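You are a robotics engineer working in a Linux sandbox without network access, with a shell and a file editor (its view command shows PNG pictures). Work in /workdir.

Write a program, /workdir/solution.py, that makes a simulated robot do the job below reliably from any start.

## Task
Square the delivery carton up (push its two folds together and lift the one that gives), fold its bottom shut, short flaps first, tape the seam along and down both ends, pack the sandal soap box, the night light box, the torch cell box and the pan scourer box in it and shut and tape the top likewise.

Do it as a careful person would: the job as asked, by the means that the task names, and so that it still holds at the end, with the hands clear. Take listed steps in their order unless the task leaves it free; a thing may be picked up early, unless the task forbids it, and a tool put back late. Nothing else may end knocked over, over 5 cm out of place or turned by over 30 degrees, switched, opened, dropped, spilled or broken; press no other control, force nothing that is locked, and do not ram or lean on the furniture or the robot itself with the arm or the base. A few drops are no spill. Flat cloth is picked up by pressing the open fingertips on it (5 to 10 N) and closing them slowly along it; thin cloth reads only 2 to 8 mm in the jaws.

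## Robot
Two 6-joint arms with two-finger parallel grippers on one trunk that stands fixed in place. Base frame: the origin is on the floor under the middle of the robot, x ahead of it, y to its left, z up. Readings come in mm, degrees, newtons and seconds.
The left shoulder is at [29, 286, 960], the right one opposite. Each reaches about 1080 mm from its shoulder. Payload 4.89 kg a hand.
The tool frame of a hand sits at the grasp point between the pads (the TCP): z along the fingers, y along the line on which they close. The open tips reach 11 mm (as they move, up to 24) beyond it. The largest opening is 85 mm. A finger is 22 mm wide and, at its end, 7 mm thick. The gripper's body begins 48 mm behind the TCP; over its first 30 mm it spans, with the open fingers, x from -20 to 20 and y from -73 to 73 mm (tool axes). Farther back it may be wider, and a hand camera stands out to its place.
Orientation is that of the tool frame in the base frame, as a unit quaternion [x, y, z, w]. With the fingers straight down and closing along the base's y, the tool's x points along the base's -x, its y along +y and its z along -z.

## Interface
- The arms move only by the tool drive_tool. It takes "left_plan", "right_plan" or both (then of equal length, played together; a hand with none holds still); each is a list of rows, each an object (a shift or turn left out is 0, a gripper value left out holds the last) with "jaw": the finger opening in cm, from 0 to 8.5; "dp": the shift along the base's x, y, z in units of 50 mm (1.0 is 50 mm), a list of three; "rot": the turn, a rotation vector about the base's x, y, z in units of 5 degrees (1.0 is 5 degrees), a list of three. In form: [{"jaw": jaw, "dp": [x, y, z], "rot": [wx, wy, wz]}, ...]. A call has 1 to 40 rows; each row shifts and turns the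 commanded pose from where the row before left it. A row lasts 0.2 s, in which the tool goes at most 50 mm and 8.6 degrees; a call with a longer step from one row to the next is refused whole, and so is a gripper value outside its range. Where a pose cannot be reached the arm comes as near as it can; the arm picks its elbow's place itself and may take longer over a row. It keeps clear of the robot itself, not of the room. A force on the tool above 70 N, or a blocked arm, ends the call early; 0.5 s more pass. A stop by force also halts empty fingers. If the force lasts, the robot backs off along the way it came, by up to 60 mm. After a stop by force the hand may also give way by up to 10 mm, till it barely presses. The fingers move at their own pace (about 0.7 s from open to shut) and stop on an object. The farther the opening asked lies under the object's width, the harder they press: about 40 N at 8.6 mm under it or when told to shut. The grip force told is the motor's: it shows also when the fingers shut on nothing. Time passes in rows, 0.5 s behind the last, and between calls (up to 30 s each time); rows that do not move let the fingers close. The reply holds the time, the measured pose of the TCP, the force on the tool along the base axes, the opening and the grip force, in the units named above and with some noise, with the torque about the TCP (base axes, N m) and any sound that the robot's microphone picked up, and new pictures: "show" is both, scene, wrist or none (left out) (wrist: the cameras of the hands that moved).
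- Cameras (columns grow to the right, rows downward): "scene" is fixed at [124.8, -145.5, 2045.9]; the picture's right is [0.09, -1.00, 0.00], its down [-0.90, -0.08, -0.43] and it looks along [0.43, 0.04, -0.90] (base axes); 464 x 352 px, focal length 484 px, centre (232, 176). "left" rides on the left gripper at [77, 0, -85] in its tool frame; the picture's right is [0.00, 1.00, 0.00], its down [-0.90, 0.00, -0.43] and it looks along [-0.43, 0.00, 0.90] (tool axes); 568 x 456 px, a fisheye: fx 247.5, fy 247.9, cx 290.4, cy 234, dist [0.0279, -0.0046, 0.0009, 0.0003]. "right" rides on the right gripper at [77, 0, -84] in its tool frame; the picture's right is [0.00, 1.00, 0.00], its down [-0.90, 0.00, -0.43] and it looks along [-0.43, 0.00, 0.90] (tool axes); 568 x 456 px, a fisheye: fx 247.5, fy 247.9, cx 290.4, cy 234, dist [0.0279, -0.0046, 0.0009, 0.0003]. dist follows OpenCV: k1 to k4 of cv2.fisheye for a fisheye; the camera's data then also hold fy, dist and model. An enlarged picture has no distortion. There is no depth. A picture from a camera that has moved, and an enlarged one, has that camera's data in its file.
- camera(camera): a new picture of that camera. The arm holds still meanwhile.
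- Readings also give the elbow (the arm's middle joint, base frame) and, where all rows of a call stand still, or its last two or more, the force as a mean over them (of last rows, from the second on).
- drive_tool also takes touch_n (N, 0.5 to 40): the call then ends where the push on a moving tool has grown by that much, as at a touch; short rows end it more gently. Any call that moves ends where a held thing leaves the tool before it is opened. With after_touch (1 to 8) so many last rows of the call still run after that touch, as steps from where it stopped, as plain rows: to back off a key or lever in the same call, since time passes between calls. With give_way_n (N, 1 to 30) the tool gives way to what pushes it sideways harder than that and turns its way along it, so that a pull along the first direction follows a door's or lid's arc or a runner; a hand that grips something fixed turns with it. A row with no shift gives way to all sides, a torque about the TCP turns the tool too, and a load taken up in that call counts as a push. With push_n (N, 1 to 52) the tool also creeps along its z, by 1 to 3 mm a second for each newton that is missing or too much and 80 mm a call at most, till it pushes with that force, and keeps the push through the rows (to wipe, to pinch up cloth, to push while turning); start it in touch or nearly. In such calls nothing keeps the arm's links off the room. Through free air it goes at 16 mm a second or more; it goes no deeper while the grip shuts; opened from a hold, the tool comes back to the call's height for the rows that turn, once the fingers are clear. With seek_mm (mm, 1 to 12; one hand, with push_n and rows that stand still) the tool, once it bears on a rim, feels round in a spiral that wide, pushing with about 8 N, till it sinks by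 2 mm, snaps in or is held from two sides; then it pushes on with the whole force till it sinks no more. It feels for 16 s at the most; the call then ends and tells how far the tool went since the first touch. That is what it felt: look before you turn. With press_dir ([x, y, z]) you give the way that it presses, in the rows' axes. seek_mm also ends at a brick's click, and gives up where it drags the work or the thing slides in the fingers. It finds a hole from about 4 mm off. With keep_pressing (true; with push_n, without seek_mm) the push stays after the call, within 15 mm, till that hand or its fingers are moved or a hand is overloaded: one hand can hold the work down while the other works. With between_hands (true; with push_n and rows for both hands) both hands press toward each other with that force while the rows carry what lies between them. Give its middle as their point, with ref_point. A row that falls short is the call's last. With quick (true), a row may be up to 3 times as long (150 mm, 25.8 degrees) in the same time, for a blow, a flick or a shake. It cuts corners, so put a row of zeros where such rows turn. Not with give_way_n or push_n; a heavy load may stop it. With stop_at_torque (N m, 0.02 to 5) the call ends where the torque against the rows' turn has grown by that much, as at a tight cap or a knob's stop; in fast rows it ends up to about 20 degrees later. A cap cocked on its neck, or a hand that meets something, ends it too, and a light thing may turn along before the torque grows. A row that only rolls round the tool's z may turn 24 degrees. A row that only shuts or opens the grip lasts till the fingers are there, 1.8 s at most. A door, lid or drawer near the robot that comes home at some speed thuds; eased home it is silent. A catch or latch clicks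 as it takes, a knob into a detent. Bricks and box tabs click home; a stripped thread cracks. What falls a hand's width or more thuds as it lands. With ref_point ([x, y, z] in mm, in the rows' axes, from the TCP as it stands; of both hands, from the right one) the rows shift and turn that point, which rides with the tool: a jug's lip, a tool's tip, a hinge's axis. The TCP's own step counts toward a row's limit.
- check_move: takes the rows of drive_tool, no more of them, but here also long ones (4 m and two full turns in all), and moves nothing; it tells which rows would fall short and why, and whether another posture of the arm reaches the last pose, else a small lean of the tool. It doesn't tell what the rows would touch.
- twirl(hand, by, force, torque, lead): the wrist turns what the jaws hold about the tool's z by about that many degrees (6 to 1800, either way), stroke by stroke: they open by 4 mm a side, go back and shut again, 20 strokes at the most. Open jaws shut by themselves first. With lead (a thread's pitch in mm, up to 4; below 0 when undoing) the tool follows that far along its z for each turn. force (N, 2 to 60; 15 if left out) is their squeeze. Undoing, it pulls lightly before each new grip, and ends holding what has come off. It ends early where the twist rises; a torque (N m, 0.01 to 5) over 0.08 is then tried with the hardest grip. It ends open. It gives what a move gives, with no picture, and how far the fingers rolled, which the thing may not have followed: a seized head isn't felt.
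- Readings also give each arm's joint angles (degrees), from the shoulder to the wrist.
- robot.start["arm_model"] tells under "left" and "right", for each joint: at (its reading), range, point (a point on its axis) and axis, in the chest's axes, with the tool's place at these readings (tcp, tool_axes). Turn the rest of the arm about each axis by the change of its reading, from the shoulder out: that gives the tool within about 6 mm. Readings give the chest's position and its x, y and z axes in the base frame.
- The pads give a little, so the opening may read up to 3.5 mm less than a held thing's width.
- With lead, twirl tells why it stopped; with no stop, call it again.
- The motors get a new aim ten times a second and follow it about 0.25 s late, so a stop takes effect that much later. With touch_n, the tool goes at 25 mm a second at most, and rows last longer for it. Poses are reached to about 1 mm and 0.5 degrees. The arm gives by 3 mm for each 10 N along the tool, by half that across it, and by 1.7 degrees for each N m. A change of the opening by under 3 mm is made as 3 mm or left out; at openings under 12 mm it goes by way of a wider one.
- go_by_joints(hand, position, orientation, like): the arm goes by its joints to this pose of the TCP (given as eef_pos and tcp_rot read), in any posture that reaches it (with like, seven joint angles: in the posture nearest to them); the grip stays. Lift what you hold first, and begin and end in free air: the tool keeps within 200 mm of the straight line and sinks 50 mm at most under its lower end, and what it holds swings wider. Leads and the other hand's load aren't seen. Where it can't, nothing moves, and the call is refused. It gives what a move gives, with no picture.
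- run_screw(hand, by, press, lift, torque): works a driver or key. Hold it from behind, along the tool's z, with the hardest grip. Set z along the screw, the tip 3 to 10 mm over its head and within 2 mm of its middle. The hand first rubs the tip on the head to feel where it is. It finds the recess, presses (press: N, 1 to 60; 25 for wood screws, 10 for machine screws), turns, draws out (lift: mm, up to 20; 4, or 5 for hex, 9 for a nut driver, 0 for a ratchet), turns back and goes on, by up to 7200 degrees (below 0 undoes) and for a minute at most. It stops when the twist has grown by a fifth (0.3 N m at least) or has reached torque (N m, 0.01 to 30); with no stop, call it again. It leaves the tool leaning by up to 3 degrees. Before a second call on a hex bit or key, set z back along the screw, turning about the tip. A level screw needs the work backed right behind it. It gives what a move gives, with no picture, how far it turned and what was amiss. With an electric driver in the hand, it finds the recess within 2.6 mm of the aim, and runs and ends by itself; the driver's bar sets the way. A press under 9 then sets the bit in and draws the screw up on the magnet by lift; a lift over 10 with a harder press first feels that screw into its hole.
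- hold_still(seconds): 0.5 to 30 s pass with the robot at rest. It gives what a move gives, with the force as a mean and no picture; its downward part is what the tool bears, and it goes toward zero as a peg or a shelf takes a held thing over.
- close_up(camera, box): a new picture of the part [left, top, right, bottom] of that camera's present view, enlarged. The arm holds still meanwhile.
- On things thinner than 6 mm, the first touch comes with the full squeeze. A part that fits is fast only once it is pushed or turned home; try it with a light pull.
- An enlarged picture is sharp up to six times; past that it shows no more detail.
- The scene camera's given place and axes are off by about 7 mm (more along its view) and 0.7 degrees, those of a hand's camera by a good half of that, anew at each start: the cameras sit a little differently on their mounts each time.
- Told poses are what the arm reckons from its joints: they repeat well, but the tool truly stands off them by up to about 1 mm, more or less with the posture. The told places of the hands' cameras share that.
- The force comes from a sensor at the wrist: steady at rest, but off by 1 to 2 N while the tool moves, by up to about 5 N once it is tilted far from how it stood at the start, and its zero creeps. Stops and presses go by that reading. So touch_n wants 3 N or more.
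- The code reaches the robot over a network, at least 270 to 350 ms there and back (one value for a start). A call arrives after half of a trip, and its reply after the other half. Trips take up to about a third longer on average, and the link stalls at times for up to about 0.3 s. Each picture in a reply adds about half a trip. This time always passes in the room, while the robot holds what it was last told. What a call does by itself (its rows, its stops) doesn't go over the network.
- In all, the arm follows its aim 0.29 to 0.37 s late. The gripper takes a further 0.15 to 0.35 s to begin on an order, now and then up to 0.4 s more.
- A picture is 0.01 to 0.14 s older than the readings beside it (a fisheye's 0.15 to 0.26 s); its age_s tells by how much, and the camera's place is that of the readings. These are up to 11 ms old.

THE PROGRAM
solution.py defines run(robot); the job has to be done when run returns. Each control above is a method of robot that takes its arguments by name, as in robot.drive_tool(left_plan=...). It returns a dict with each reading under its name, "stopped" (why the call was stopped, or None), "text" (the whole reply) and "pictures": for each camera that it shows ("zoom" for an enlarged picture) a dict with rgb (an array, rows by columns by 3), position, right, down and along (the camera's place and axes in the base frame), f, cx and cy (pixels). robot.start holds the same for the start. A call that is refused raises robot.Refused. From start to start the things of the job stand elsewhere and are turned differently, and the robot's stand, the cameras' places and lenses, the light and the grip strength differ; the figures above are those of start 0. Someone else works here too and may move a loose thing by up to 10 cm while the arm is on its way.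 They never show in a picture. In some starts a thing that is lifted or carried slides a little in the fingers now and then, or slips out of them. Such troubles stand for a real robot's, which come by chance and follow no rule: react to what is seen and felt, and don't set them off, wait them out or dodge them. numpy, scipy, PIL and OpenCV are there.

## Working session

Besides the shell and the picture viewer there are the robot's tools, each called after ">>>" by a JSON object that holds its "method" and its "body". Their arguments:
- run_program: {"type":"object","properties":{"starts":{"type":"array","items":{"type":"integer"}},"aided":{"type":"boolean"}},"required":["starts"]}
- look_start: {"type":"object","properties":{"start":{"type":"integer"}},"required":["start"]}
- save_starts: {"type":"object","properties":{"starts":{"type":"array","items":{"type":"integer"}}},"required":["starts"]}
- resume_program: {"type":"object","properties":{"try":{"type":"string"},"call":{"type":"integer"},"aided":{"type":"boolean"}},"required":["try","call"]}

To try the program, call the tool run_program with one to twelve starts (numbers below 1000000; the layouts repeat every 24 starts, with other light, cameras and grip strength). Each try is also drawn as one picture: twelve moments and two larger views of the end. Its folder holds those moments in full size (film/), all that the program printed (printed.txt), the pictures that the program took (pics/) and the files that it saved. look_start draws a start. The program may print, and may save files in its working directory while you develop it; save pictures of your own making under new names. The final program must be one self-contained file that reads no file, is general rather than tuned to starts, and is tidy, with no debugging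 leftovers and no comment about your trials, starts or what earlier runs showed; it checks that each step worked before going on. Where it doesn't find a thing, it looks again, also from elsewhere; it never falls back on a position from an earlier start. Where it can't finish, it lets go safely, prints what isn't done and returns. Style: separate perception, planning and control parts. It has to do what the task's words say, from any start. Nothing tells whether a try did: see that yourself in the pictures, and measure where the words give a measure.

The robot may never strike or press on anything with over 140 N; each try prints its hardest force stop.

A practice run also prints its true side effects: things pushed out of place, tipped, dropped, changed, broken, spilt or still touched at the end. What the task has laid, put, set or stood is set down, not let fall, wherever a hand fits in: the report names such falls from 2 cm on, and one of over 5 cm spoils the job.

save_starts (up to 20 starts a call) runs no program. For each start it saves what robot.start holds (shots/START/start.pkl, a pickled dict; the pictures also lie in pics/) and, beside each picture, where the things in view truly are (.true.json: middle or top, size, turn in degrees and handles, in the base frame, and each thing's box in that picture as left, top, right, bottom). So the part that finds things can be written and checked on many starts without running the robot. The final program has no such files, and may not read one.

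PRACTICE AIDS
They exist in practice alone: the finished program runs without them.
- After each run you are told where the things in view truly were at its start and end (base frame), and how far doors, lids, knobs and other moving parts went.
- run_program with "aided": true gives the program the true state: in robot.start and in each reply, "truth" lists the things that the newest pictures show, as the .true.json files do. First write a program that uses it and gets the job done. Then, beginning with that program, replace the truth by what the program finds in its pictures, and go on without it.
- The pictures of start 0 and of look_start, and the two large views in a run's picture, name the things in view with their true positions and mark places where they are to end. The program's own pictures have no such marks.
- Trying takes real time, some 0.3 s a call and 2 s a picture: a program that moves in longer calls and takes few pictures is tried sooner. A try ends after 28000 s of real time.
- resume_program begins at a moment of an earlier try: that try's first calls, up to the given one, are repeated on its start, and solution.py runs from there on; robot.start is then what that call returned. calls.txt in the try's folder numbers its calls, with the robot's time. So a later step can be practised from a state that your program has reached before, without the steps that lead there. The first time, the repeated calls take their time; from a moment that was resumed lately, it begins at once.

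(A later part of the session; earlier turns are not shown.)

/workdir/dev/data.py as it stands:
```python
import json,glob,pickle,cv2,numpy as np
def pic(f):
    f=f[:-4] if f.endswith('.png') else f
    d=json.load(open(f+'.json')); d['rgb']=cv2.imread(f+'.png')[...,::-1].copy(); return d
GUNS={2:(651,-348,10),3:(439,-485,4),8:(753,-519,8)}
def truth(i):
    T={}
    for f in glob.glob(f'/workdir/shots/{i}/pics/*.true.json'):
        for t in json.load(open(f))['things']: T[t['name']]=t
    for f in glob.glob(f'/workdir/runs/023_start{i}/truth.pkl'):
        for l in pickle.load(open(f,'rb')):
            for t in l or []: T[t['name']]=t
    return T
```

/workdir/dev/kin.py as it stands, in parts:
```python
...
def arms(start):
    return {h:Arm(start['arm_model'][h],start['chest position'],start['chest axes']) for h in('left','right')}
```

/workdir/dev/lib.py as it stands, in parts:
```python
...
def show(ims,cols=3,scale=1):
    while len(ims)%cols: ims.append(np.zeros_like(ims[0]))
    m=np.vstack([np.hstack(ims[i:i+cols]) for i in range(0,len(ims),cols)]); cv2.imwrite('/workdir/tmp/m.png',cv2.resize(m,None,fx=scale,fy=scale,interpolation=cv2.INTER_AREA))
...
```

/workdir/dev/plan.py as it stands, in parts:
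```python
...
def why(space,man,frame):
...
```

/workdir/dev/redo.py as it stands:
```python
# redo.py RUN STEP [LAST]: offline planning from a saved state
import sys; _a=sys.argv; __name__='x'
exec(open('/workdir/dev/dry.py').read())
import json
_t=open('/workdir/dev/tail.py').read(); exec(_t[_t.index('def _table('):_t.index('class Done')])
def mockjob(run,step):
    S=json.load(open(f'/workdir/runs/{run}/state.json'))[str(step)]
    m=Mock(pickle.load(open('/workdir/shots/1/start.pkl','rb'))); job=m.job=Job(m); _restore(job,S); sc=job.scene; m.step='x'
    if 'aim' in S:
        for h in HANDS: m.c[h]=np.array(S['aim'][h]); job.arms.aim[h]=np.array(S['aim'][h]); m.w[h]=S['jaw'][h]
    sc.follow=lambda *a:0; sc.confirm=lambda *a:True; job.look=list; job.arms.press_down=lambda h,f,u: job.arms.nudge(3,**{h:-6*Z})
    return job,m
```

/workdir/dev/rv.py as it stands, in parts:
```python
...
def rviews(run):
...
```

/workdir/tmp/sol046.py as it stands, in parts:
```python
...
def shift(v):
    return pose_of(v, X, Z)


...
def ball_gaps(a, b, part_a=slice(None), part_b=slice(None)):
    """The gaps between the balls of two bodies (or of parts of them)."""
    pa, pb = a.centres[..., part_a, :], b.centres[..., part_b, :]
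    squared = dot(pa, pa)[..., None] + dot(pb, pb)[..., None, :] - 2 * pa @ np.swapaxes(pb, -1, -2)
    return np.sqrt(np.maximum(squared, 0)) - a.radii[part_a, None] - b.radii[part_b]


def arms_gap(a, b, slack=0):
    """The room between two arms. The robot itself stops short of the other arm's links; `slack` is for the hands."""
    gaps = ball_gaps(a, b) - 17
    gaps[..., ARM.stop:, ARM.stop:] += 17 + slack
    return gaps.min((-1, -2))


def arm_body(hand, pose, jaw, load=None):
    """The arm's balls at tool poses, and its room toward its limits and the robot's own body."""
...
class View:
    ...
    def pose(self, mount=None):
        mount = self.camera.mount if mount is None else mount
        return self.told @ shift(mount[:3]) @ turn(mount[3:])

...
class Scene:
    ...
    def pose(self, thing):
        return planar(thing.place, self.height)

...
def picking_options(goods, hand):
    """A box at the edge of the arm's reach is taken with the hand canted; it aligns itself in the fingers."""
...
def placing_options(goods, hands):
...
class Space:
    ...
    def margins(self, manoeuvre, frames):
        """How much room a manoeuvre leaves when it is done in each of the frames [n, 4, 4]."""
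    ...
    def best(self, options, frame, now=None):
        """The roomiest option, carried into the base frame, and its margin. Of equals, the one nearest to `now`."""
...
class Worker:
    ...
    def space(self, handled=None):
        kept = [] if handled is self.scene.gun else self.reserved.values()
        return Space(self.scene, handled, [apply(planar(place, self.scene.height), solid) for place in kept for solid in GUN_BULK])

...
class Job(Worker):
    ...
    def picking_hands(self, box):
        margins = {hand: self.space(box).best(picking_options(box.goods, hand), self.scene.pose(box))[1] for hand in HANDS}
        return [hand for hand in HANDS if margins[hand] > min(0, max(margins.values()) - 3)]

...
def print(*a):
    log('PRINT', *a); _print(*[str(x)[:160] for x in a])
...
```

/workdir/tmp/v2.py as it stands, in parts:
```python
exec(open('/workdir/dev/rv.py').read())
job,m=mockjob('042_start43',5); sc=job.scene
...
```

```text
truly, at the end (base frame, mm): delivery carton middle [532.0, -128.0, 792.0], turned -40.0 degrees; red tape gun middle [468.0, -656.0, 769.0], turned -4.0 degrees
truly, parts that move: delivery carton back top flap turns from 90 (shut) to 0 (open) degrees: 0 at the start, -37.8 to 90.4 on the way, 90.3 at the end; delivery carton front top flap turns from 90 (shut) to 0 (open) degrees: 0 at the start, -44.1 to 90.4 on the way, 90.4 at the end; delivery carton left top flap turns from 90 (shut) to 0 (open) degrees: 0 at the start, 0 to 151.4 on the way, 91.6 at the end; delivery carton back wall turns from 90 (shut) to 0 (open) degrees: 178 at the start, 45 to 178 on the way, 90.8 at the end; delivery carton left wall turns from 90 (shut) to 0 (open) degrees: 2 at the start, 2 to 135 on the way, 89.2 at the end; delivery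 carton back bottom flap turns from 90 (shut) to 0 (open) degrees: 0 at the start, 0 to 90.6 on the way, 90 at the end; delivery carton left bottom flap turns from 90 (shut) to 0 (open) degrees: 0 at the start, 0 to 151.1 on the way, 89.7 at the end; delivery carton front bottom flap turns from 90 (shut) to 0 (open) degrees: 0 at the start, 0 to 90.4 on the way, 90 at the end
Could not tape the bottom: what the right hand held has slipped out
Could not pack the sandal soap box: the sandal soap box does not go all the way down
Could not pack the pan scourer box: what the left hand held has slipped out
The carton is packed and taped.

start 46: the program ran to its end; ended at 1186 s after 368 calls; force stops 0; side effects: order soap was dropped, not set down; sandal soap box was let fall 20 cm into its place; picture: runs/046_start46/film.png
truly, at the start (base frame, mm): delivery carton middle [802.0, -177.0, 742.0], turned -75.0 degrees; sandal soap box middle [861.0, 182.0, 760.0], turned 103.0 degrees; delivery carton inside top [759.0, -188.0, 818.0], turned -75.0 degrees; night light box middle [786.0, 161.0, 762.0], turned 98.0 degrees; torch cell box middle [707.0, 156.0, 758.0], turned 102.0 degrees; pan scourer box middle [632.0, 135.0, 763.0], turned 97.0 degrees; delivery carton back bottom flap middle [754.0, -345.0, 751.0], turned to 0.0 degrees (shut 90.0, open 0.0); delivery carton front bottom flap middle [716.0, -200.0, 742.0], turned to 0.0 degrees (shut 90.0, open 0.0); delivery carton left bottom flap middle [711.0, -165.0, 748.0], turned to 0.0 degrees (shut 90.0, open 0.0); picking tray middle [746.0, 159.0, 747.0], turned 100.0 degrees; delivery carton back wall middle [840.0, -322.0, 751.0], turned to 178.0 degrees (shut 90.0, open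 0.0); delivery carton left wall middle [793.0, -143.0, 748.0], turned to 2.0 degrees (shut 90.0, open 0.0)
truly, at the end (base frame, mm): delivery carton middle [760.0, -61.0, 792.0], turned -80.0 degrees; sandal soap box middle [679.0, -43.0, 763.0], turned 11.0 degrees; delivery carton inside top [684.0, -75.0, 748.0], turned -80.0 degrees; night light box middle [689.0, -100.0, 764.0], turned -170.0 degrees; torch cell box middle [701.0, -153.0, 761.0], turned 10.0 degrees; pan scourer box middle [632.0, 135.0, 763.0], turned 97.0 degrees; delivery carton back top flap middle [594.0, -90.0, 878.0], turned to -23.1 degrees (shut 90.0, open 0.0); delivery carton left top flap middle [665.0, 36.0, 877.0], turned to -0.0 degrees (shut 90.0, open 0.0); delivery carton back wall middle [608.0, -87.0, 793.0], turned to 89.5 degrees (shut 90.0, open 0.0); delivery carton right top flap middle [704.0, -184.0, 877.0], turned to 0.0 degrees (shut 90.0, open 0.0); delivery carton left wall middle [664.0, 36.0, 792.0], turned to 90.5 degrees (shut 90.0, open 0.0); delivery carton front top flap middle [772.0, -59.0, 879.0], turned to -17.9 degrees (shut 90.0, open 0.0); delivery carton back bottom flap middle [646.0, -80.0, 742.0], turned to 89.9 degrees (shut 90.0, open 0.0); delivery carton right wall middle [704.0, -184.0, 792.0], turned to 90.5 degrees (shut 90.0, open 0.0); delivery carton left bottom flap middle [671.0, -2.0, 746.0], turned to 89.9 degrees (shut 90.0, open 0.0); delivery carton right bottom flap middle [698.0, -146.0, 746.0], turned to 89.9 degrees (shut 90.0, open 0.0)
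truly, parts that move: delivery carton back bottom flap turns from 90 (shut) to 0 (open) degrees: 0 at the start, 0 to 90.5 on the way, 89.9 at the end; delivery carton front bottom flap turns from 90 (shut) to 0 (open) degrees: 0 at the start, 0 to 90.5 on the way, 90.2 at the end; delivery carton left bottom flap turns from 90 (shut) to 0 (open) degrees: 0 at the start, 0 to 151.5 on the way, 89.9 at the end; delivery carton back wall turns from 90 (shut) to 0 (open) degrees: 178 at the start, 45 to 178 on the way, 89.5 at the end; delivery carton left wall turns from 90 (shut) to 0 (open) degrees: 2 at the start, 2 to 135 on the way, 90.5 at the end; delivery carton left top flap turns from 90 (shut) to 0 (open) degrees: 0 at the start, 0 to 0 on the way, -0 at the end; delivery carton front top flap turns from 90 (shut) to 0 (open) degrees: 0 at the start, -36.2 to 1.8 on the way, -17.9 at the end; delivery carton back top flap turns from 90 (shut) to 0 (open) degrees: 0 at the start, -44.7 to 2.1 on the way, -23.1 at the end
Could not tape the bottom: what the right hand held has slipped out
Could not tape the bottom: there is no room to work on the carton
Could not pack the sandal soap box: what the left hand held has slipped out
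CRASH le "solution.py", line 1903, in bring
    room = self.space(carton).room_for(steps, self.scene.pose(carton))
  File "solution.py", line 1335, in room_for
    return min(max(self.margins(option, frame[None])[0] for option in options) for options in steps)
ValueError: min() iterable argument is empty
```

```bash
cd /workdir
sed -n '/== 2 /,$p' runs/046_start37/log.txt | grep -v ' cam ' | grep -v 'locate [tnsp]' | cut -c1-210 | head -75
```

```text
== 2 square the carton up (call 16, t 41)
    place for carton [ 328.  -210.7  -80. ]
  17 t47 travel:1678 r14 L[ 315.5 -289.4  879. ] F[ 0.   0.6 -0.3] w60/0 R[ 571.6 -278.6  882.2] F[ 0.9 -0.1 -0.3] w60/0 
    locate carton [ 365.1 -287.7    2.6] share 0.97 moved 1.3 spread [0.3 0.3 0.1] 
    confirm 1.3199564701935504 [ 365.1 -287.7    2.6] []
  20 t50 make_room:1866 r4 L[ 315.6 -290.   781.8] F[-0.3  0.4 -0.5] w60/0 R[ 571.8 -277.9  783.3] F[ 0.9  0.  -0.5] w60/0 
  21 t52 make_room:1867 r8 L[ 315.7 -290.4  770.1] F[-0.1  0.4  4.1] w60/1 R[ 572.  -278.2  772.8] F[-0.2 -0.2  4.7] w60/0 
  22 t61 make_room:1869 r40 L[ 316.4 -164.4  770. ] F[0.  0.2 3.4] w60/1 R[ 377.8 -411.5  772.7] F[ 3.2 -0.3  5.9] w61/1 
  23 t63 make_room:1869 r2 L[ 320.4 -162.4  770.3] F[1.4 0.3 3.9] w61/1 R[ 365.9 -413.2  772.6] F[2.9 2.  7.2] w61/2 
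  24 t64 make_room:1870 r5 L[ 319.2 -162.1  879.3] F[ 0.2  0.6 -0.9] w60/0 R[ 364.3 -413.   882.1] F[0.9 0.6 0.5] w60/0 
  25 t68 travel:1678 r10 L[ 296.  -131.1  948. ] F[-1.9 -1.8 -1. ] w85/0 R[ 383.1 -396.6  973.4] F[0.3 0.8 0.7] w85/0 
    locate carton [ 331.7 -213.4  -77.6] share 0.99 moved 8.3 spread [0.3 0.3 0.1] 
  28 t75 travel:1678 r26 L[304.2 -87.2 890.7] F[ 0.3 -0.6 -0.3] w60/0 R[ 392.5 -490.1  890.6] F[0.2 0.6 0.4] w60/0 
    locate carton [ 331.9 -214.2  -77.6] share 0.84 moved 0.8 spread [0.4 0.4 0.1] TRUE [ 332. -214.  742.  -77.]
    confirm 0.8412803555519265 [ 331.8 -213.7  -77.6] []
  31 t83 square_up:1883 r12 L[304.2 -86.9 761.4] F[-0.5 -0.7 -0.8] w60/0 R[ 391.2 -486.3  768.6] F[0.6 0.3 0.9] w60/0 
  32 t88 square_up:1886 r20 L[304.4 -87.  760.5] F[-3.  11.  -1.4] w60/1 R[ 386.6 -464.6  812.6] F[  2.6 -11.2   1.5] w60/0 
  33 t96 square_up:1887 r40 L[304.6 -84.6 761.7] F[-1.8  2.7  0.2] w60/0 R[ 361.1 -345.7  910.7] F[-0.1 -2.5  7.1] w61/2 
  34 t98 square_up:1887 r6 L[305.1 -83.7 761.9] F[-2.1  2.7 -0.1] w60/0 R[ 355.1 -319.4  911.9] F[ 0.  -0.6  8.1] w61/1 
  35 t102 square_up:1889 r14 L[292.5 -25.  931.3] F[-0.3 -1.6 -0.1] w60/0 
  36 t107 square_up:1890 r20 R[ 334.1 -223.9  872.3] F[-0.8 -5.6 12.2] w60/3 
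  37 t128 square_up:1891 r0 L[292.6 -25.1 931.5] F[-0.9 -1.9 -0.8] w60/0 R[ 334.2 -223.   872.3] F[-0.1 -2.3 12.2] w60/3 
  38 t133 square_up:1892 r21 R[ 366.4 -374.7  983. ] F[0.3 0.7 0. ] w59/0 
  39 t136 travel:1678 r12 L[ 179.8 -171.4 1018.5] F[-1.9 -1.5 -1.4] w85/0 R[ 325.7 -236.9 1075.1] F[0.5 0.9 1.7] w85/0 
    locate carton [ 334.2 -220.3  -78.    89.4] share 0.89 moved 4.1 spread [0.3 0.6 0.2 0.3] TRUE [ 334. -218.  742.  -78.]
== 3 stand the carton up (call 41, t 136)
    place for carton [ 334.2 -220.3  -90. ]
  42 t154 travel:1678 r33 L[295.8 -39.8 930.1] F[-2.4 -2.6 -0.5] w70/0 R[ 371.2 -400.8  930. ] F[1.3 2.  2.2] w70/0 
    locate carton [ 336.1 -218.7  -76.7   82.9] share 0.93 moved 4.4 spread [0.4 0.4 0.2 0.3] TRUE [ 335. -218.  742.  -77.]
    confirm 4.373300241278167 [ 334.2 -219.8  -77.8] [89.1]
  45 t162 carry:1939 r7 L[300.3 -68.7 820. ] F[-2.8 -2.9 -0.8] w70/0 R[ 365.2 -370.3  820.5] F[1.1 1.6 2.4] w70/0 
  46 t164 carry:1942 r5 L[304.9 -87.9 820.2] F[-3.3 -1.3 -0.4] w70/0 R[ 361.7 -352.7  819.7] F[1.1 1.9 2.2] w70/0 
  47 t167 carry:1943 r7 L[305.7 -91.1 819.9] F[-6.7 14.6 -1.1] w71/6 R[ 361.2 -349.9  820.4] F[  4.3 -14.6   1.5] w72/5 
  48 t170 carry:1947 r40 L[306.4 -89.5 897.1] F[-3.4  2.6 -0.9] w70/2 R[ 362.9 -350.3  896.7] F[ 5.8 -2.3  1. ] w70/1 stopped in row 6 (right hand): the held thing left the tool; the comma
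  49 t178 carry:1947 r38 L[335.8 -94.9 916.9] F[-1.2  0.5 -0.6] w71/0 R[ 333.6 -346.5  916.9] F[ 3.6 -0.6 -1.6] w70/0 
  50 t180 carry:1948 r7 L[335.5 -94.3 866.6] F[-2.1  0.4  1. ] w72/0 R[ 333.8 -345.8  867.7] F[ 1.3 -1.2  0. ] w70/1 
  51 t182 carry:1949 r6 L[334.6 -68.1 866.1] F[-0.9 -1.4 -1.8] w70/0 R[ 333.4 -372.5  867.6] F[2.1 1.8 0.2] w70/0 
  52 t184 carry:1950 r5 L[335.2 -37.4 976.6] F[-1.3 -1.6 -1.6] w70/0 R[ 333.6 -403.2  977.1] F[ 2.1  1.6 -0.4] w70/0 
  53 t193 travel:1678 r40 L[142.  -21.3 965.9] F[ 1.2 -0.7 -1.1] w85/0 R[ 373.5 -331.3 1118.7] F[0.1 0.8 1.9] w85/0 
  54 t199 travel:1678 r24 L[ 188.6  -78.8 1048.6] F[-1.9 -1.9 -0.6] w85/0 R[ 373.4 -331.2 1118.8] F[0.3 0.9 1.9] w85/0 
    locate carton [ 339.  -230.3  -95.    -2.8    1.6   -7.8    0.5] share 0.27 moved 18.8 spread [2.4 0.5 0.3 1.6 0.9 2.  1.9] TRUE [ 354. -183.  742.  -95.]
  57 t204 travel:1678 r12 L[ 293.2  -12.2 1174.1] F[ 0.1 -1.9 -0.4] w85/0 R[ 379.2 -477.4 1130.8] F[0.9 1.3 1.2] w85/0 
    locate carton [ 333.1 -229.8  -95.1   -0.9    1.6   -3.2   -4. ] share 0.30 moved 17.3 spread [1.8 0.5 0.3 3.2 0.9 1.5 1.6] TRUE [ 354. -183.  742.  -95.]
  60 t212 travel:1678 r26 L[ 560.5  120.1 1149.6] F[-0.1  0.  -0.9] w85/0 R[ 560.1 -439.2 1149.5] F[0.2 0.4 0.2] w85/0 
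  63 t216 travel:1678 r14 L[ 579.3   -0.2 1089.8] F[ 0.1 -0.4 -0.2] w85/0 R[ 580.  -340.5 1090.2] F[0.2 0.6 0.2] w85/0 
  66 t223 travel:1678 r26 L[ 579.7   -0.1 1090.1] F[ 0.2 -0.1 -0.6] w85/0 R[ 579.7 -359.6 1090. ] F[0.3 0.8 0. ] w85/0 
    discover carton True [ 400.2 -189.1  -95.4] TRUE [ 354. -183.  742.  -95.]
== 4 fold the bottom shut (call 68, t 223)
  69 t232 travel:1678 r26 L[ 415.7  -26.1 1079.3] F[ 0.3 -0.8 -0.7] w0/30 R[ 384.9 -352.  1079.1] F[0.5 0.7 1. ] w0/31 
    locate carton [ 383.2 -188.1  -96.1   -0.1  -14.6   -6.2   10.1] share 0.38 moved 18.0 spread [1.1 0.7 0.4 3.4 3.  1.5 0.9] TRUE [ 354. -183.  742.  -95.]
    confirm None [ 400.2 -189.1  -95.4] [ -0.  -15.   -4.1   4.7]
  72 t236 travel:1678 r10 L[ 245.2 -145.2 1092.1] F[-2.  -1.4 -0.7] w85/0 R[ 372.8 -263.2 1136.7] F[0.7 0.5 1.7] w85/0 
    locate carton [ 315.9 -180.5  -95.7    0.4  -15.2    0.9   -1. ] share 0.30 moved 85.1 spread [1.3 0.5 0.4 3.9 3.5 1.1 1.2] TRUE [ 354. -183.  742.  -95.]
  75 t240 travel:1678 r10 L[ 423.1  -57.4 1217.9] F[ 0.1 -1.9 -0.4] w85/0 R[ 423.  -323.7 1217.7] F[0.9 1.1 0.6] w85/0 
    locate carton [ 399.2 -191.5  -94.6   -1.9  -17.    -7.9   10.3] share 0.24 moved 3.8 spread [0.6 0.8 0.4 3.4 2.9 4.7 1.1] TRUE [ 354. -183.  742.  -95.]
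  78 t248 travel:1678 r26 L[ 559.3  120.  1149.9] F[-0.1 -0.5 -1. ] w85/0 R[ 560.  -440.2 1150.2] F[ 0.   1.  -0.2] w85/0 
  81 t253 travel:1678 r14 L[ 580.    -0.1 1089.3] F[ 0.   0.4 -0.4] w85/0 R[ 580.2 -339.4 1089.8] F[0.4 0.2 0.4] w85/0 
  84 t260 travel:1678 r26 L[ 580.    -0.2 1089.2] F[-0.1 -0.4 -0.9] w85/0 R[ 580. -361. 1090.] F[0.7 1.  0.4] w85/0 
    discover carton True [ 399.9 -188.4  -95.2] TRUE [ 354. -183.  742.  -95.]
  87 t269 travel:1678 r26 L[ 415.   -25.2 1079.6] F[ 0.4 -1.  -0.6] w0/31 R[ 385.1 -351.5 1078.9] F[0.8 1.  1.3] w0/31 
    locate carton [ 383.8 -188.5  -95.7    0.2  -16.8   -7.6   10.7] share 0.37 moved 16.9 spread [1.1 0.8 0.4 3.5 3.1 1.8 1. ] TRUE [ 354. -183.  742.  -95.]
    confirm None [ 399.9 -188.4  -95.2] [  0.1 -16.9  -5.6   7.8]
  90 t273 travel:1678 r10 L[ 244.8 -145.1 1091.7] F[-2.1 -1.8 -0.3] w85/0 R[ 372.2 -262.8 1136.3] F[1.3 1.1 1.6] w85/0 
    locate carton [ 318.5 -181.3  -95.7    0.2  -17.7   -1.3    1.3] share 0.26 moved 82.5 spread [1.8 0.6 0.5 4.  3.4 1.5 1.4] TRUE [ 354. -183.  742.  -95.]
  93 t277 travel:1678 r10 L[ 422.4  -56.9 1218.2] F[-0.1 -1.8 -0.2] w85/0 R[ 421.7 -322.8 1218.1] F[0.8 1.6 1.3] w85/0 
    locate carton [ 399.1 -191.9  -94.7    0.1  -18.5   -9.3   10.7] share 0.25 moved 4.3 spread [0.6 0.8 0.4 4.  3.  4.6 0.8] TRUE [ 354. -183.  742.  -95.]
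  96 t285 travel:1678 r26 L[ 559.2  119.3 1149.6] F[ 0.3  0.2 -0.4] w85/0 R[ 560.  -440.1 1150.1] F[-0.4  0.5  0.4] w85/0 
  99 t290 travel:1678 r14 L[ 580.     0.4 1090.2] F[ 0.   0.8 -0.8] w85/0 R[ 580.3 -339.8 1090.2] F[0.2 1.1 0.5] w85/0 
  102 t297 travel:1678 r26 L[ 580.4    0.2 1090.3] F[-0.2  0.2 -0.4] w85/0 R[ 580.  -359.2 1090.1] F[0.7 1.3 0.2] w85/0 
    discover carton True [ 400.1 -188.5  -95.3] TRUE [ 354. -183.  742.  -95.]
  105 t305 travel:1678 r26 L[ 415.4  -25.3 1079.4] F[ 0.7 -0.6 -0.6] w0/31 R[ 385.2 -350.9 1078.8] F[1.1 1.2 0.2] w0/29 
    locate carton [ 384.  -189.   -95.8    0.6  -16.3   -6.7   10.9] share 0.38 moved 16.8 spread [1.1 0.8 0.4 3.5 3.  1.5 1. ] TRUE [ 354. -183.  742.  -95.]
    confirm None [ 400.1 -188.5  -95.3] [  0.5 -16.1  -4.    9. ]
  108 t309 travel:1678 r10 L[ 244.9 -145.4 1091.1] F[-2.1 -1.8 -0.7] w85/0 R[ 371.6 -263.2 1136.3] F[1.3 0.8 1.9] w85/0 
    locate carton [ 360.4 -203.8  -56.2   -1.3  -16.5    1.8   -1.9] share 0.17 moved 102.6 spread [0.9 0.8 0.5 1.9 1.4 1.2 1.2] TRUE [ 354. -183.  742.  -95.]
```

View /workdir/runs/046_start37/film.png

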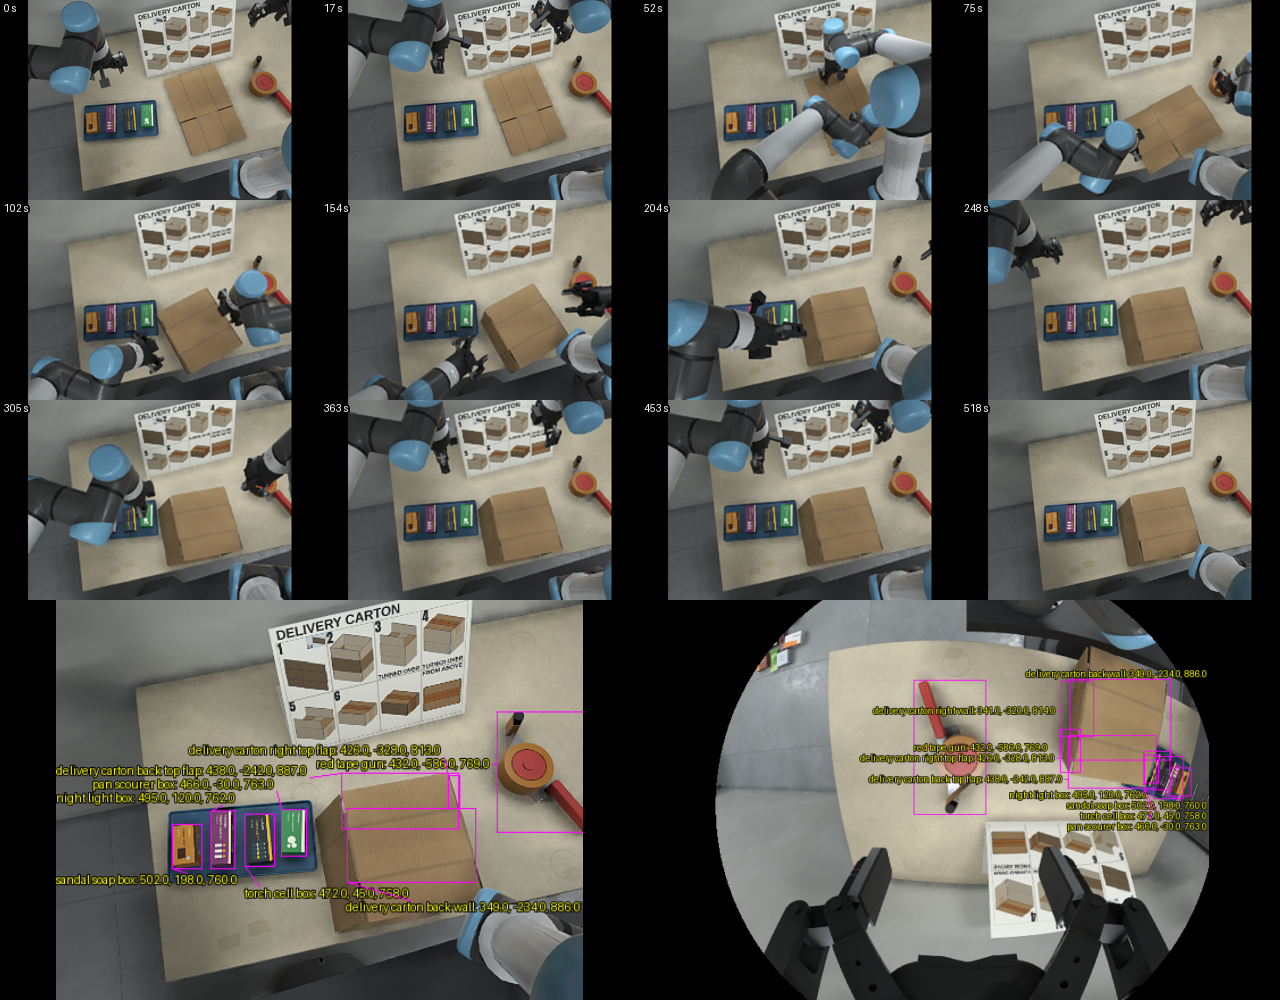

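```bash
cd /workdir && sed -n '/--- 48/,/--- /p' runs/046_start37/texts.txt | cut -c1-400 | head -20; grep -n "def draw" -A12 dev/lib.py; cat > tmp/v3.py <<'E'
exec(open('/workdir/dev/rv.py').read())
V=rviews('046_start37'); print(V.calls[:30])
import glob
fs=[f for f in sorted(glob.glob('runs/046_start37/pics/*.png')) if '/000' not in f]
fs=fs[len(fs)-len(V.calls):]
show([cv2.imread(fs[V.calls.index(c)]) for c in (40,41,43,44)],2)
E
python3 tmp/v3.py; for r in runs/04[26]_start*; do echo $r $(grep -A8 '== 3' $r/log.txt | grep -m1 'locate carton' | cut -c18-70) $(grep -B1 '== 3' $r/log.txt | grep -m1 'locate carton' | cut -c18-70); done
```

```text
--- 48 ['stopped', 'text', 'time_s', 'the right upper arm leant on something, up to 15 N', 'chest position', 'chest axes', 'stopped in row 6 (right hand)', 'truth', 'pictures']
time_s: 169.5
left_eef_pos: [306.4, -89.5, 897.1]
left_tcp_rot: [0.613, 0.654, -0.138, 0.421]
left_ft_force: [-3.4, 2.6, -0.9]
left_moment: [0.11, -0.22, 0.58]
left_width: 69.9
left_finger_force: 1.9
left_joint angles: [44.7, 25.5, 0.0, 139.2, 216.2, 76.9, -35.2]
left_elbow: [185.0, 286.1, 1344.1]
right_eef_pos: [362.9, -350.3, 896.7]
right_tcp_rot: [0.401, 0.756, 0.512, -0.072]
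right_ft_force: [5.8, -2.3, 1.0]
right_moment: [-0.45, 0.19, 0.15]
right_width: 70.5
right_finger_force: 1.3
right_joint angles: [-60.2, -14.0, 0.0, 150.7, 85.8, 47.5, -25.4]
right_elbow: [15.1, -326.9, 1372.0]
left joints allow a turn about the tool's z of: [140.0, -210.0]
right joints allow a turn about the tool's z of: [200.0, 0.0]
5:def draw(view,solids,im=None,col=(0,255,255)):
6-    if im is None: im=cv2.resize(view.data['rgb'][...,::-1].copy(),None,fx=2,fy=2,interpolation=cv2.INTER_CUBIC)
7-    w,_,_=outline(view,solids,5)
8-    for p in view.project(w@np.vstack(solids)): cv2.circle(im,tuple(int(x) for x in np.clip(p*2+.5,-99,9999).round()),1,col,-1)
9-    return im
10-def tplace(t): return np.array([*t['centre'][:2],t['yaw']])
11-def show(ims,cols=3,scale=1):
12-    while len(ims)%cols: ims.append(np.zeros_like(ims[0]))
13-    m=np.vstack([np.hstack(ims[i:i+cols]) for i in range(0,len(ims),cols)]); cv2.imwrite('/workdir/tmp/m.png',cv2.resize(m,None,fx=scale,fy=scale,interpolation=cv2.INTER_AREA))
14-def survey_views(i,run='023'):
15-    cams={h:Camera() for h in HANDS}
16-    V=[View(pic(f'/workdir/runs/{run}_start{i}/pics/00{k}_{h}'),cams[h]) for k in(1,2,3) for h in HANDS]
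17-    learn_table_hue(V); return V,cams
[3, 4, 6, 7, 9, 10, 11, 18, 19, 26, 27, 29, 30, 40, 41, 43, 44, 55, 56, 58, 59, 61, 62, 64, 65, 67, 68, 70, 71, 73]
runs/042_start28 [ 743.3 -187.1 -57.4 91.2] share 0.89 moved 0.6 s
runs/042_start29 [ 651.9 -112.1 -50.4 93. ] share 0.99 moved 1.2 s
runs/042_start30 [ 558.9 -250.8 -79.1 91.1] share 0.94 moved 1.0 s [ 559.9 -250.9 -79.1 90.9] share 0.85 moved 1.8 s
runs/042_start31 [ 471.3 -171.8 -69.3 88.3] share 0.93 moved 1.0 s
runs/042_start34 [ 384.7 -278. -89.8 88.8] share 0.90 moved 1.4 s
runs/042_start38 [ 626.4 -213.8 -64.8 89.3] share 0.94 moved 0.2 s
runs/042_start39 [ 426.3 -230.7 -92.8 88.1] share 0.92 moved 0.9 s
runs/042_start41 [ 410.5 -223. -97.5 90. ] share 0.93 moved 1.1 s [ 410.7 -224. -97.6 90.9] share 0.88 moved 2.5 s
runs/042_start42 [ 719.8 -169.7 -53.4 88.9] share 0.92 moved 2.0 s
runs/042_start43 [ 787.6 -174. -64.7 90.3] share 0.89 moved 1.7 s [ 787.9 -173.1 -64.3 90.2] share 0.93 moved 2.0 s
runs/042_start45 [ 606.6 -218.2 -99.9 89.2] share 0.90 moved 1.1 s
runs/042_start47 [ 580.4 -165.4 -112. 89.1] share 0.90 moved 1.0 s
runs/046_start24 [ 713.6 -225.7 -40.6 91.4] share 0.91 moved 0.7 s [ 714.2 -225.5 -40.7 91.7] share 0.88 moved 2.4 s
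runs/046_start26 [491.7 -3.9 -80.4 91. ] share 0.93 moved 1.1 sprea
runs/046_start27 [ 427. -114.9 -99.6 88.5] share 0.81 moved 1.2 s
runs/046_start32 [ 613.4 -124.5 -72.6 93.3] share 0.92 moved 0.8 s
runs/046_start33 [ 766.5 -185.2 -53.2 88.7] share 0.87 moved 1.8 s [ 766.7 -183.9 -52.8 88.4] share 0.93 moved 1.0 s
runs/046_start35 [ 848.3 -190.3 -90. 88.1] share 0.90 moved 0.8 s [ 848.4 -190.6 -89.7 88.1] share 0.84 moved 3.6 s
runs/046_start36 [ 794.8 -156.5 -90.3 88.9] share 0.88 moved 1.4 s
runs/046_start37 [ 336.1 -218.7 -76.7 82.9] share 0.93 moved 4.4 s
runs/046_start40 [ 824.3 -202.9 -78. 88.2] share 0.86 moved 1.4 s [ 824. -204. -78.2 88.9] share 0.91 moved 4.2 s
runs/046_start43 [ 788.1 -173.4 -63.9 90. ] share 0.92 moved 0.6 s [ 788.4 -173.1 -63.9 89.8] share 0.93 moved 2.5 s
runs/046_start44 [ 453.5 -257.5 -101.5 88.8] share 0.91 moved 0.4 s [ 453.8 -257.1 -101.5 89. ] share 0.88 moved 1.0 s
runs/046_start46 [ 810. -182.7 -70.5 89.1] share 0.95 moved 1.0 s [ 810.1 -182.3 -70. 89.1] share 0.87 moved 1.5 s
```

View /workdir/tmp/m.png

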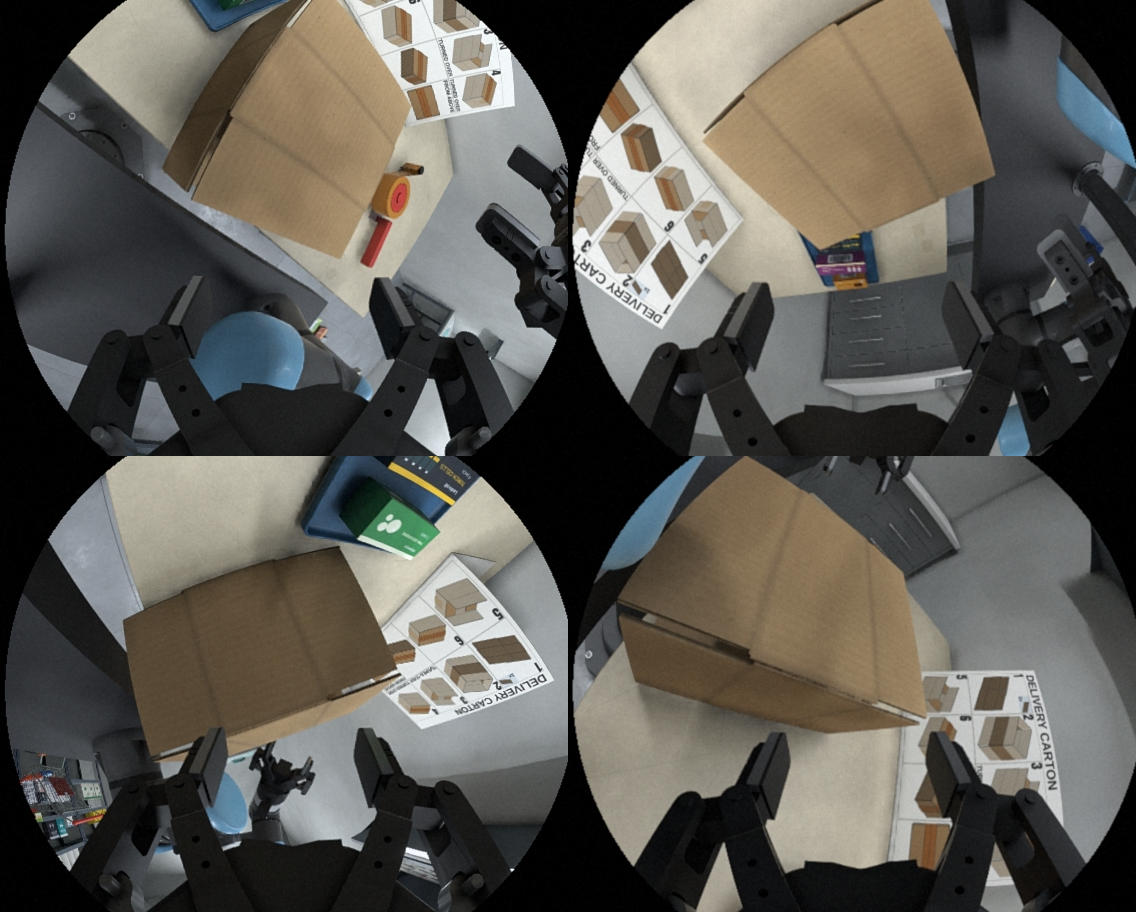

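```bash
cd /workdir && grep -H "leant" runs/0[34]*/texts.txt | grep -v "'stopped'" | cut -c1-260; echo; cat runs/04*/texts.txt | grep '^--- ' | grep -o "'[^']*'" | sed 's/[0-9.]\+/N/g' | sort | uniq -c | sort -rn; head -c 600 runs/046_start37/calls.txt; grep -c leant runs/04*/calls.txt | grep -v ':0'
```

```text
runs/031_start1/texts.txt:the right wrist leant on something, up to 74 N
runs/031_start1/texts.txt:the right wrist leant on something, up to 73 N
runs/031_start1/texts.txt:the right wrist leant on something, up to 20 N
runs/031_start1/texts.txt:the right wrist leant on something, up to 76 N
runs/032_start10/texts.txt:the right wrist leant on something, up to 101 N
runs/046_start37/texts.txt:the right upper arm leant on something, up to 15 N

    669 'truth'
    669 'time_s'
    669 'text'
    669 'stopped'
    669 'pictures'
    669 'chest position'
    669 'chest axes'
    416 'heard'
    154 'stopped in row N (left hand)'
    105 'stopped in row N (right hand)'
      1 'the right upper arm leant on something, up to N N'
1 2.0 s drive_tool
2 3.7 s drive_tool
3 4.0 s camera
4 4.4 s camera
5 8.3 s drive_tool
6 8.6 s camera
7 9.1 s camera
8 15.4 s drive_tool
9 15.7 s camera
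10 16.1 s camera
11 16.6 s camera
12 31.1 s drive_tool
13 33.5 s drive_tool
14 37.0 s drive_tool
15 38.3 s hold_still
16 41.0 s drive_tool
17 46.8 s drive_tool
18 47.1 s camera
19 47.5 s camera
20 50.0 s drive_tool
21 52.5 s drive_tool
22 61.4 s drive_tool
23 62.6 s drive_tool
24 64.5 s drive_tool
25 67.6 s drive_tool
26 67.9 s camera
27 68.3 s camera
28 75.1 s drive_tool
29 75.4 s camera
30 75.9 s camera
31 82.6 s drive_tool
32 87.5 s drive_t
```

```bash
cd /workdir && for s in 26 27; do echo "#### $s"; grep -v ' cam ' runs/046_start$s/log.txt | grep -v 'locate [tnsp]' | grep -B9 -A4 -m1 'out of reach' | cut -c1-230; grep -m1 -B18 "out of reach.*row" <(grep -v '^---' runs/046_start$s/texts.txt) | grep -E 'joint angles|eef|rot|out of'; done
```

```text
#### 26
  235 t735 release:1659 r3 L[501.8 -22.3 793.2] F[-0.7  0.4  0.3] w48/0 
  236 t738 place_box:2253 r11 L[503.9 -22.  981.5] F[-0.3  0.3 -0.5] w48/0 
  237 t745 travel:1678 r26 L[ 431.   142.  1028.7] F[-0.8  1.4 -0.3] w85/0 R[ 321.8  -56.1 1028.2] F[ 0.4 -0.1  1.3] w85/0 
    locate carton [477.1 -14.5 -28.9  -0.5   1.7 -23.3 -19.6] share 0.83 moved 3.9 spread [0.4 0.4 0.2 0.7 0.7 0.7 0.6] TRUE [515.  53. 792. -29.]
== 11 pack the sandal soap box (call 239, t 745)
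  240 t752 travel:1678 r26 L[ 430.8  330.5 1179.3] F[-0.3  0.1  0. ] w85/0 R[305.1 370.1 851.6] F[ 0.9  1.1 -0.1] w70/0 
    confirm 3.0121241987800538 [306.2 365.7  87.8] []
  242 t757 pick_box:2232 r9 R[307.1 368.9 775.9] F[ 0.7  1.2 -0.1] w70/0 
  243 t760 pick_box:2234 r3 R[307.2 368.9 776.2] F[ 0.   1.  -0.1] w52/18 
  244 t762 pick_box:2239 r8 R[307.1 368.9 865.3] F[ 1.1  0.5 -1.7] w52/17  out of reach, approached as far as the arm can: row 8 (row 8: the arm would meet the other arm; short by 11.0 mm and 0.0 degrees)
PRINT Could not pack the sandal soap box: right hand out of reach, approached as far as the arm can: row 8 (row 8: the arm would meet the other arm; short by 11.0 mm and 0.0 degrees)
  245 t764 note_fall:1663 r0 L[ 430.8  330.5 1179.3] F[-0.3  0.1  0.3] w85/0 R[307.1 368.9 865.1] F[ 1.1  0.9 -1.8] w52/17 
  246 t765 back_off:1788 r4 R[307.1 368.9 865.2] F[ 1.1  1.  -2. ] w52/16  out of reach, approached as far as the arm can: row 1 (row 1: the arm would meet the other arm; short by 10.0 mm and 0.0 degrees)
PRINT Could not pack the sandal soap box: right hand out of reach, approached as far as the arm can: row 1 (row 1: the arm would meet the other arm; short by 10.0 mm and 0.0 degrees)
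#### 27
    INJECTED DROP gun ['attempt', 'go', 'tape_seam', 'lay_tape', 'move', '_drive'] 6 12
  164 t519 lay_tape:2206 r2 R[ 244.9   -8.7 1080.6] F[-0.7 -0.7 -0.3] w34/0 
  165 t520 lay_tape:2206 r2 R[ 244.9   -8.7 1080.4] F[-0.6 -0.8 -0.2] w34/0 
  166 t522 lay_tape:2206 r2 R[ 245.6   -8.5 1080.4] F[-1.1 -0.3  0.4] w0/29 
PRINT Could not tape the bottom: what the right hand held has slipped out
  167 t524 note_fall:1663 r0 L[519.2 -95.8 944.2] F[ 1.5  0.  23. ] w21/2 R[ 245.6   -8.5 1080.4] F[-1.1 -0.7  0. ] w0/28 
  168 t526 back_off:1788 r4 L[517.3 -95.7 953. ] F[-0.6  0.8 -0.2] w20/0 R[ 245.8   -8.7 1100.4] F[-0.6 -0.2 -0.4] w0/29 
  169 t529 back_off:1788 r5 L[517.4 -95.6 992.1] F[-0.6  0.7 -0.2] w20/0 R[ 245.6   -8.6 1140. ] F[-0.7 -0.4 -0.5] w0/29 
  170 t532 back_off:1788 r6 L[ 517.5  -95.5 1052.4] F[-0.6  0.9 -0.1] w20/0 R[ 245.7   -8.7 1199.9] F[-0.5  0.  -0.5] w0/29 
  171 t535 travel:1678 r14 L[ 393.2  156.9 1006.6] F[0.2 0.7 0.9] w85/0 R[ 109.2   37.  1034.1] F[ 0.2 -0.3  0.1] w85/0  out of reach, approached as far as the arm can: row 9 (row 9: the arm would meet the robot's body; short by 3
PRINT Could not tape the bottom: right hand out of reach, approached as far as the arm can: row 9 (row 9: the arm would meet the robot's body; short by 3.0 mm and 1.0 degrees)
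  172 t537 note_fall:1663 r0 L[ 393.   156.7 1006.8] F[0.2 0.6 0.6] w85/0 R[ 109.4   37.  1034.3] F[-0.1 -0.3  0.6] w85/0 
  173 t539 back_off:1788 r4 L[ 393.   156.9 1027. ] F[0.2 0.3 0.2] w85/0 R[ 109.5   37.  1054.2] F[-0.5 -0.6 -0.9] w85/0 
  174 t542 back_off:1788 r5 L[ 392.5  157.1 1067.1] F[-0.3  0.6  0.3] w85/0 R[ 109.4   36.7 1094.2] F[-1.5 -0.7 -0.8] w85/0 
```

```bash
cd /workdir && cat > tmp/v3.py <<'E'
exec(open('/workdir/dev/rv.py').read())
job,m=mockjob('046_start26',11); sc=job.scene; box=sc.boxes[2]
print(job.picking_hands(box))
for h in HANDS:
    plan,mg=job.space(box).best(picking_options(box.goods,h),sc.pose(box),job.arms.aim); print(h,mg,[ (round(float(job.space(box).margins(o,sc.pose(box)[None])[0])),why(job.space(box),o,sc.pose(box))) for o in picking_options(box.goods,h)][::5])
a=arm_body('left',REST['left'],85)
for dz in (0,-11,-30):
    b=arm_body('right',shift(dz*Z)@plan.phases['lift']['right'][-1],52); g=ball_gaps(a,b); i,j=np.unravel_index(g.argmin(),g.shape); print(arms_gap(a,b),g.min(),i,j,a.centres[i],b.centres[j],len(LINK_RADII))
print(job.space(sc.carton).best(placing_options(box.goods,['left']),sc.pose(sc.carton))[1],job.space(sc.carton).best(placing_options(box.goods,['right']),sc.pose(sc.carton))[1])
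E
python3 tmp/v3.py; grep -v ' cam ' runs/046_start27/log.txt | tail -22 | cut -c1-260; ls runs/041*
```

```text
['right']
left -0.4407958984375 [(-11, {'lroom': (-11, 'reach'), 'l:tray': (5, 'reach'), 'l:sandal ': (1, 'reach')}), (-26, {'lroom': (-26, 'reach'), 'l:tray': (5, 'reach'), 'l:sandal ': (1, 'reach')})]
right 3.762953007938819 [(2, {'r:tray': (5, 'reach'), 'r:sandal ': (1, 'reach')}), (4, {'r:tray': (5, 'reach'), 'r:sandal ': (1, 'reach')})]
3.7629530090909356 20.762953009090936 35 14 [ 430.   284.5 1179. ] [ 377.  269. 1130.] 21
11.480372996060595 28.480372996060595 35 14 [ 430.   284.5 1179. ] [ 377.  269. 1119.] 21
26.324755626477724 43.324755626477724 35 14 [ 430.   284.5 1179. ] [ 377.  269. 1100.] 21
20.95947265625 27.5401611328125
  168 t526 back_off:1788 r4 L[517.3 -95.7 953. ] F[-0.6  0.8 -0.2] w20/0 R[ 245.8   -8.7 1100.4] F[-0.6 -0.2 -0.4] w0/29 
  169 t529 back_off:1788 r5 L[517.4 -95.6 992.1] F[-0.6  0.7 -0.2] w20/0 R[ 245.6   -8.6 1140. ] F[-0.7 -0.4 -0.5] w0/29 
  170 t532 back_off:1788 r6 L[ 517.5  -95.5 1052.4] F[-0.6  0.9 -0.1] w20/0 R[ 245.7   -8.7 1199.9] F[-0.5  0.  -0.5] w0/29 
  171 t535 travel:1678 r14 L[ 393.2  156.9 1006.6] F[0.2 0.7 0.9] w85/0 R[ 109.2   37.  1034.1] F[ 0.2 -0.3  0.1] w85/0  out of reach, approached as far as the arm can: row 9 (row 9: the arm would meet the robot's body; short by 3.0 mm and 1.0 degrees)
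PRINT Could not tape the bottom: right hand out of reach, approached as far as the arm can: row 9 (row 9: the arm would meet the robot's body; short by 3.0 mm and 1.0 degrees)
  172 t537 note_fall:1663 r0 L[ 393.   156.7 1006.8] F[0.2 0.6 0.6] w85/0 R[ 109.4   37.  1034.3] F[-0.1 -0.3  0.6] w85/0 
  173 t539 back_off:1788 r4 L[ 393.   156.9 1027. ] F[0.2 0.3 0.2] w85/0 R[ 109.5   37.  1054.2] F[-0.5 -0.6 -0.9] w85/0 
  174 t542 back_off:1788 r5 L[ 392.5  157.1 1067.1] F[-0.3  0.6  0.3] w85/0 R[ 109.4   36.7 1094.2] F[-1.5 -0.7 -0.8] w85/0 
  175 t546 back_off:1788 r6 L[ 393.2  157.5 1126.9] F[0.1 0.4 0.2] w85/0 R[ 109.1   36.4 1154.2] F[-0.8 -0.8 -0.8] w85/0 
  176 t547 travel:1678 r6 L[ 382.4  167.1 1090.4] F[0.1 0.4 0.8] w85/0 R[ 109.    37.5 1153.1] F[-0.3 -1.3 -0.3] w85/0  out of reach, approached as far as the arm can: row 1 (row 1: the arm would meet the robot's body; short by 45.0 mm and 3.0 degrees)
PRINT Could not tape the bottom: right hand out of reach, approached as far as the arm can: row 1 (row 1: the arm would meet the robot's body; short by 45.0 mm and 3.0 degrees)
  177 t549 note_fall:1663 r0 L[ 382.6  167.2 1090.6] F[0.2 0.3 1. ] w85/0 R[ 109.    37.6 1153. ] F[-0.4 -0.9 -0.2] w85/0 
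  178 t551 back_off:1788 r4 L[ 382.7  167.  1110.7] F[0.4 0.4 0.2] w85/0 
  179 t554 back_off:1788 r5 L[ 382.7  167.1 1149.9] F[0.5 0.4 0.4] w85/0 
  180 t555 travel:1678 r6 L[ 377.4  174.3 1107.6] F[0.5 0.4 1.1] w85/0 R[ 109.1   37.6 1153.1] F[-0.5 -0.6  0.2] w85/0  out of reach, approached as far as the arm can: row 1 (row 1: the arm would meet the robot's body; short by 46.0 mm and 3.0 degrees)
PRINT Could not tape the bottom: right hand out of reach, approached as far as the arm can: row 1 (row 1: the arm would meet the robot's body; short by 46.0 mm and 3.0 degrees)
  181 t557 note_fall:1663 r0 L[ 377.2  174.2 1107.7] F[0.4 0.5 0.9] w85/0 R[ 109.    37.7 1153. ] F[-0.3 -1.  -0.1] w85/0 
  182 t559 back_off:1788 r4 L[ 376.9  174.1 1127.8] F[0.1 0.4 0.3] w85/0 
  183 t562 back_off:1788 r5 L[ 377.2  173.  1167.3] F[0.3 0.2 0.4] w85/0 
  184 t564 travel:1678 r14 L[ 382.4  185.2 1166.4] F[0.4 0.3 0.5] w85/0 R[ 109.    37.7 1153.1] F[-0.6 -0.7 -0.3] w50/0  out of reach, approached as far as the arm can: row 1 (row 1: the arm would meet the robot's body; short by 29.0 mm and 6.0 degrees)
  185 t570 travel:1678 r26 L[ 430.1  330.  1179.3] F[0.2 0.7 0.7] w85/0 R[ 429.8 -560.8 1180.1] F[-0.1  0.2 -0.9] w50/0 
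PRINT Not done: tape the bottom; lay the carton on its side; set the carton on its bottom; open the top; pack the torch cell box; pack the night light box; pack the sandal soap box; pack the pan scourer box; fold the top shut; tape the top; put the tape gun ba
calls.txt
film
film.png
pics
printed.txt
probe.pkl
solution.py
```

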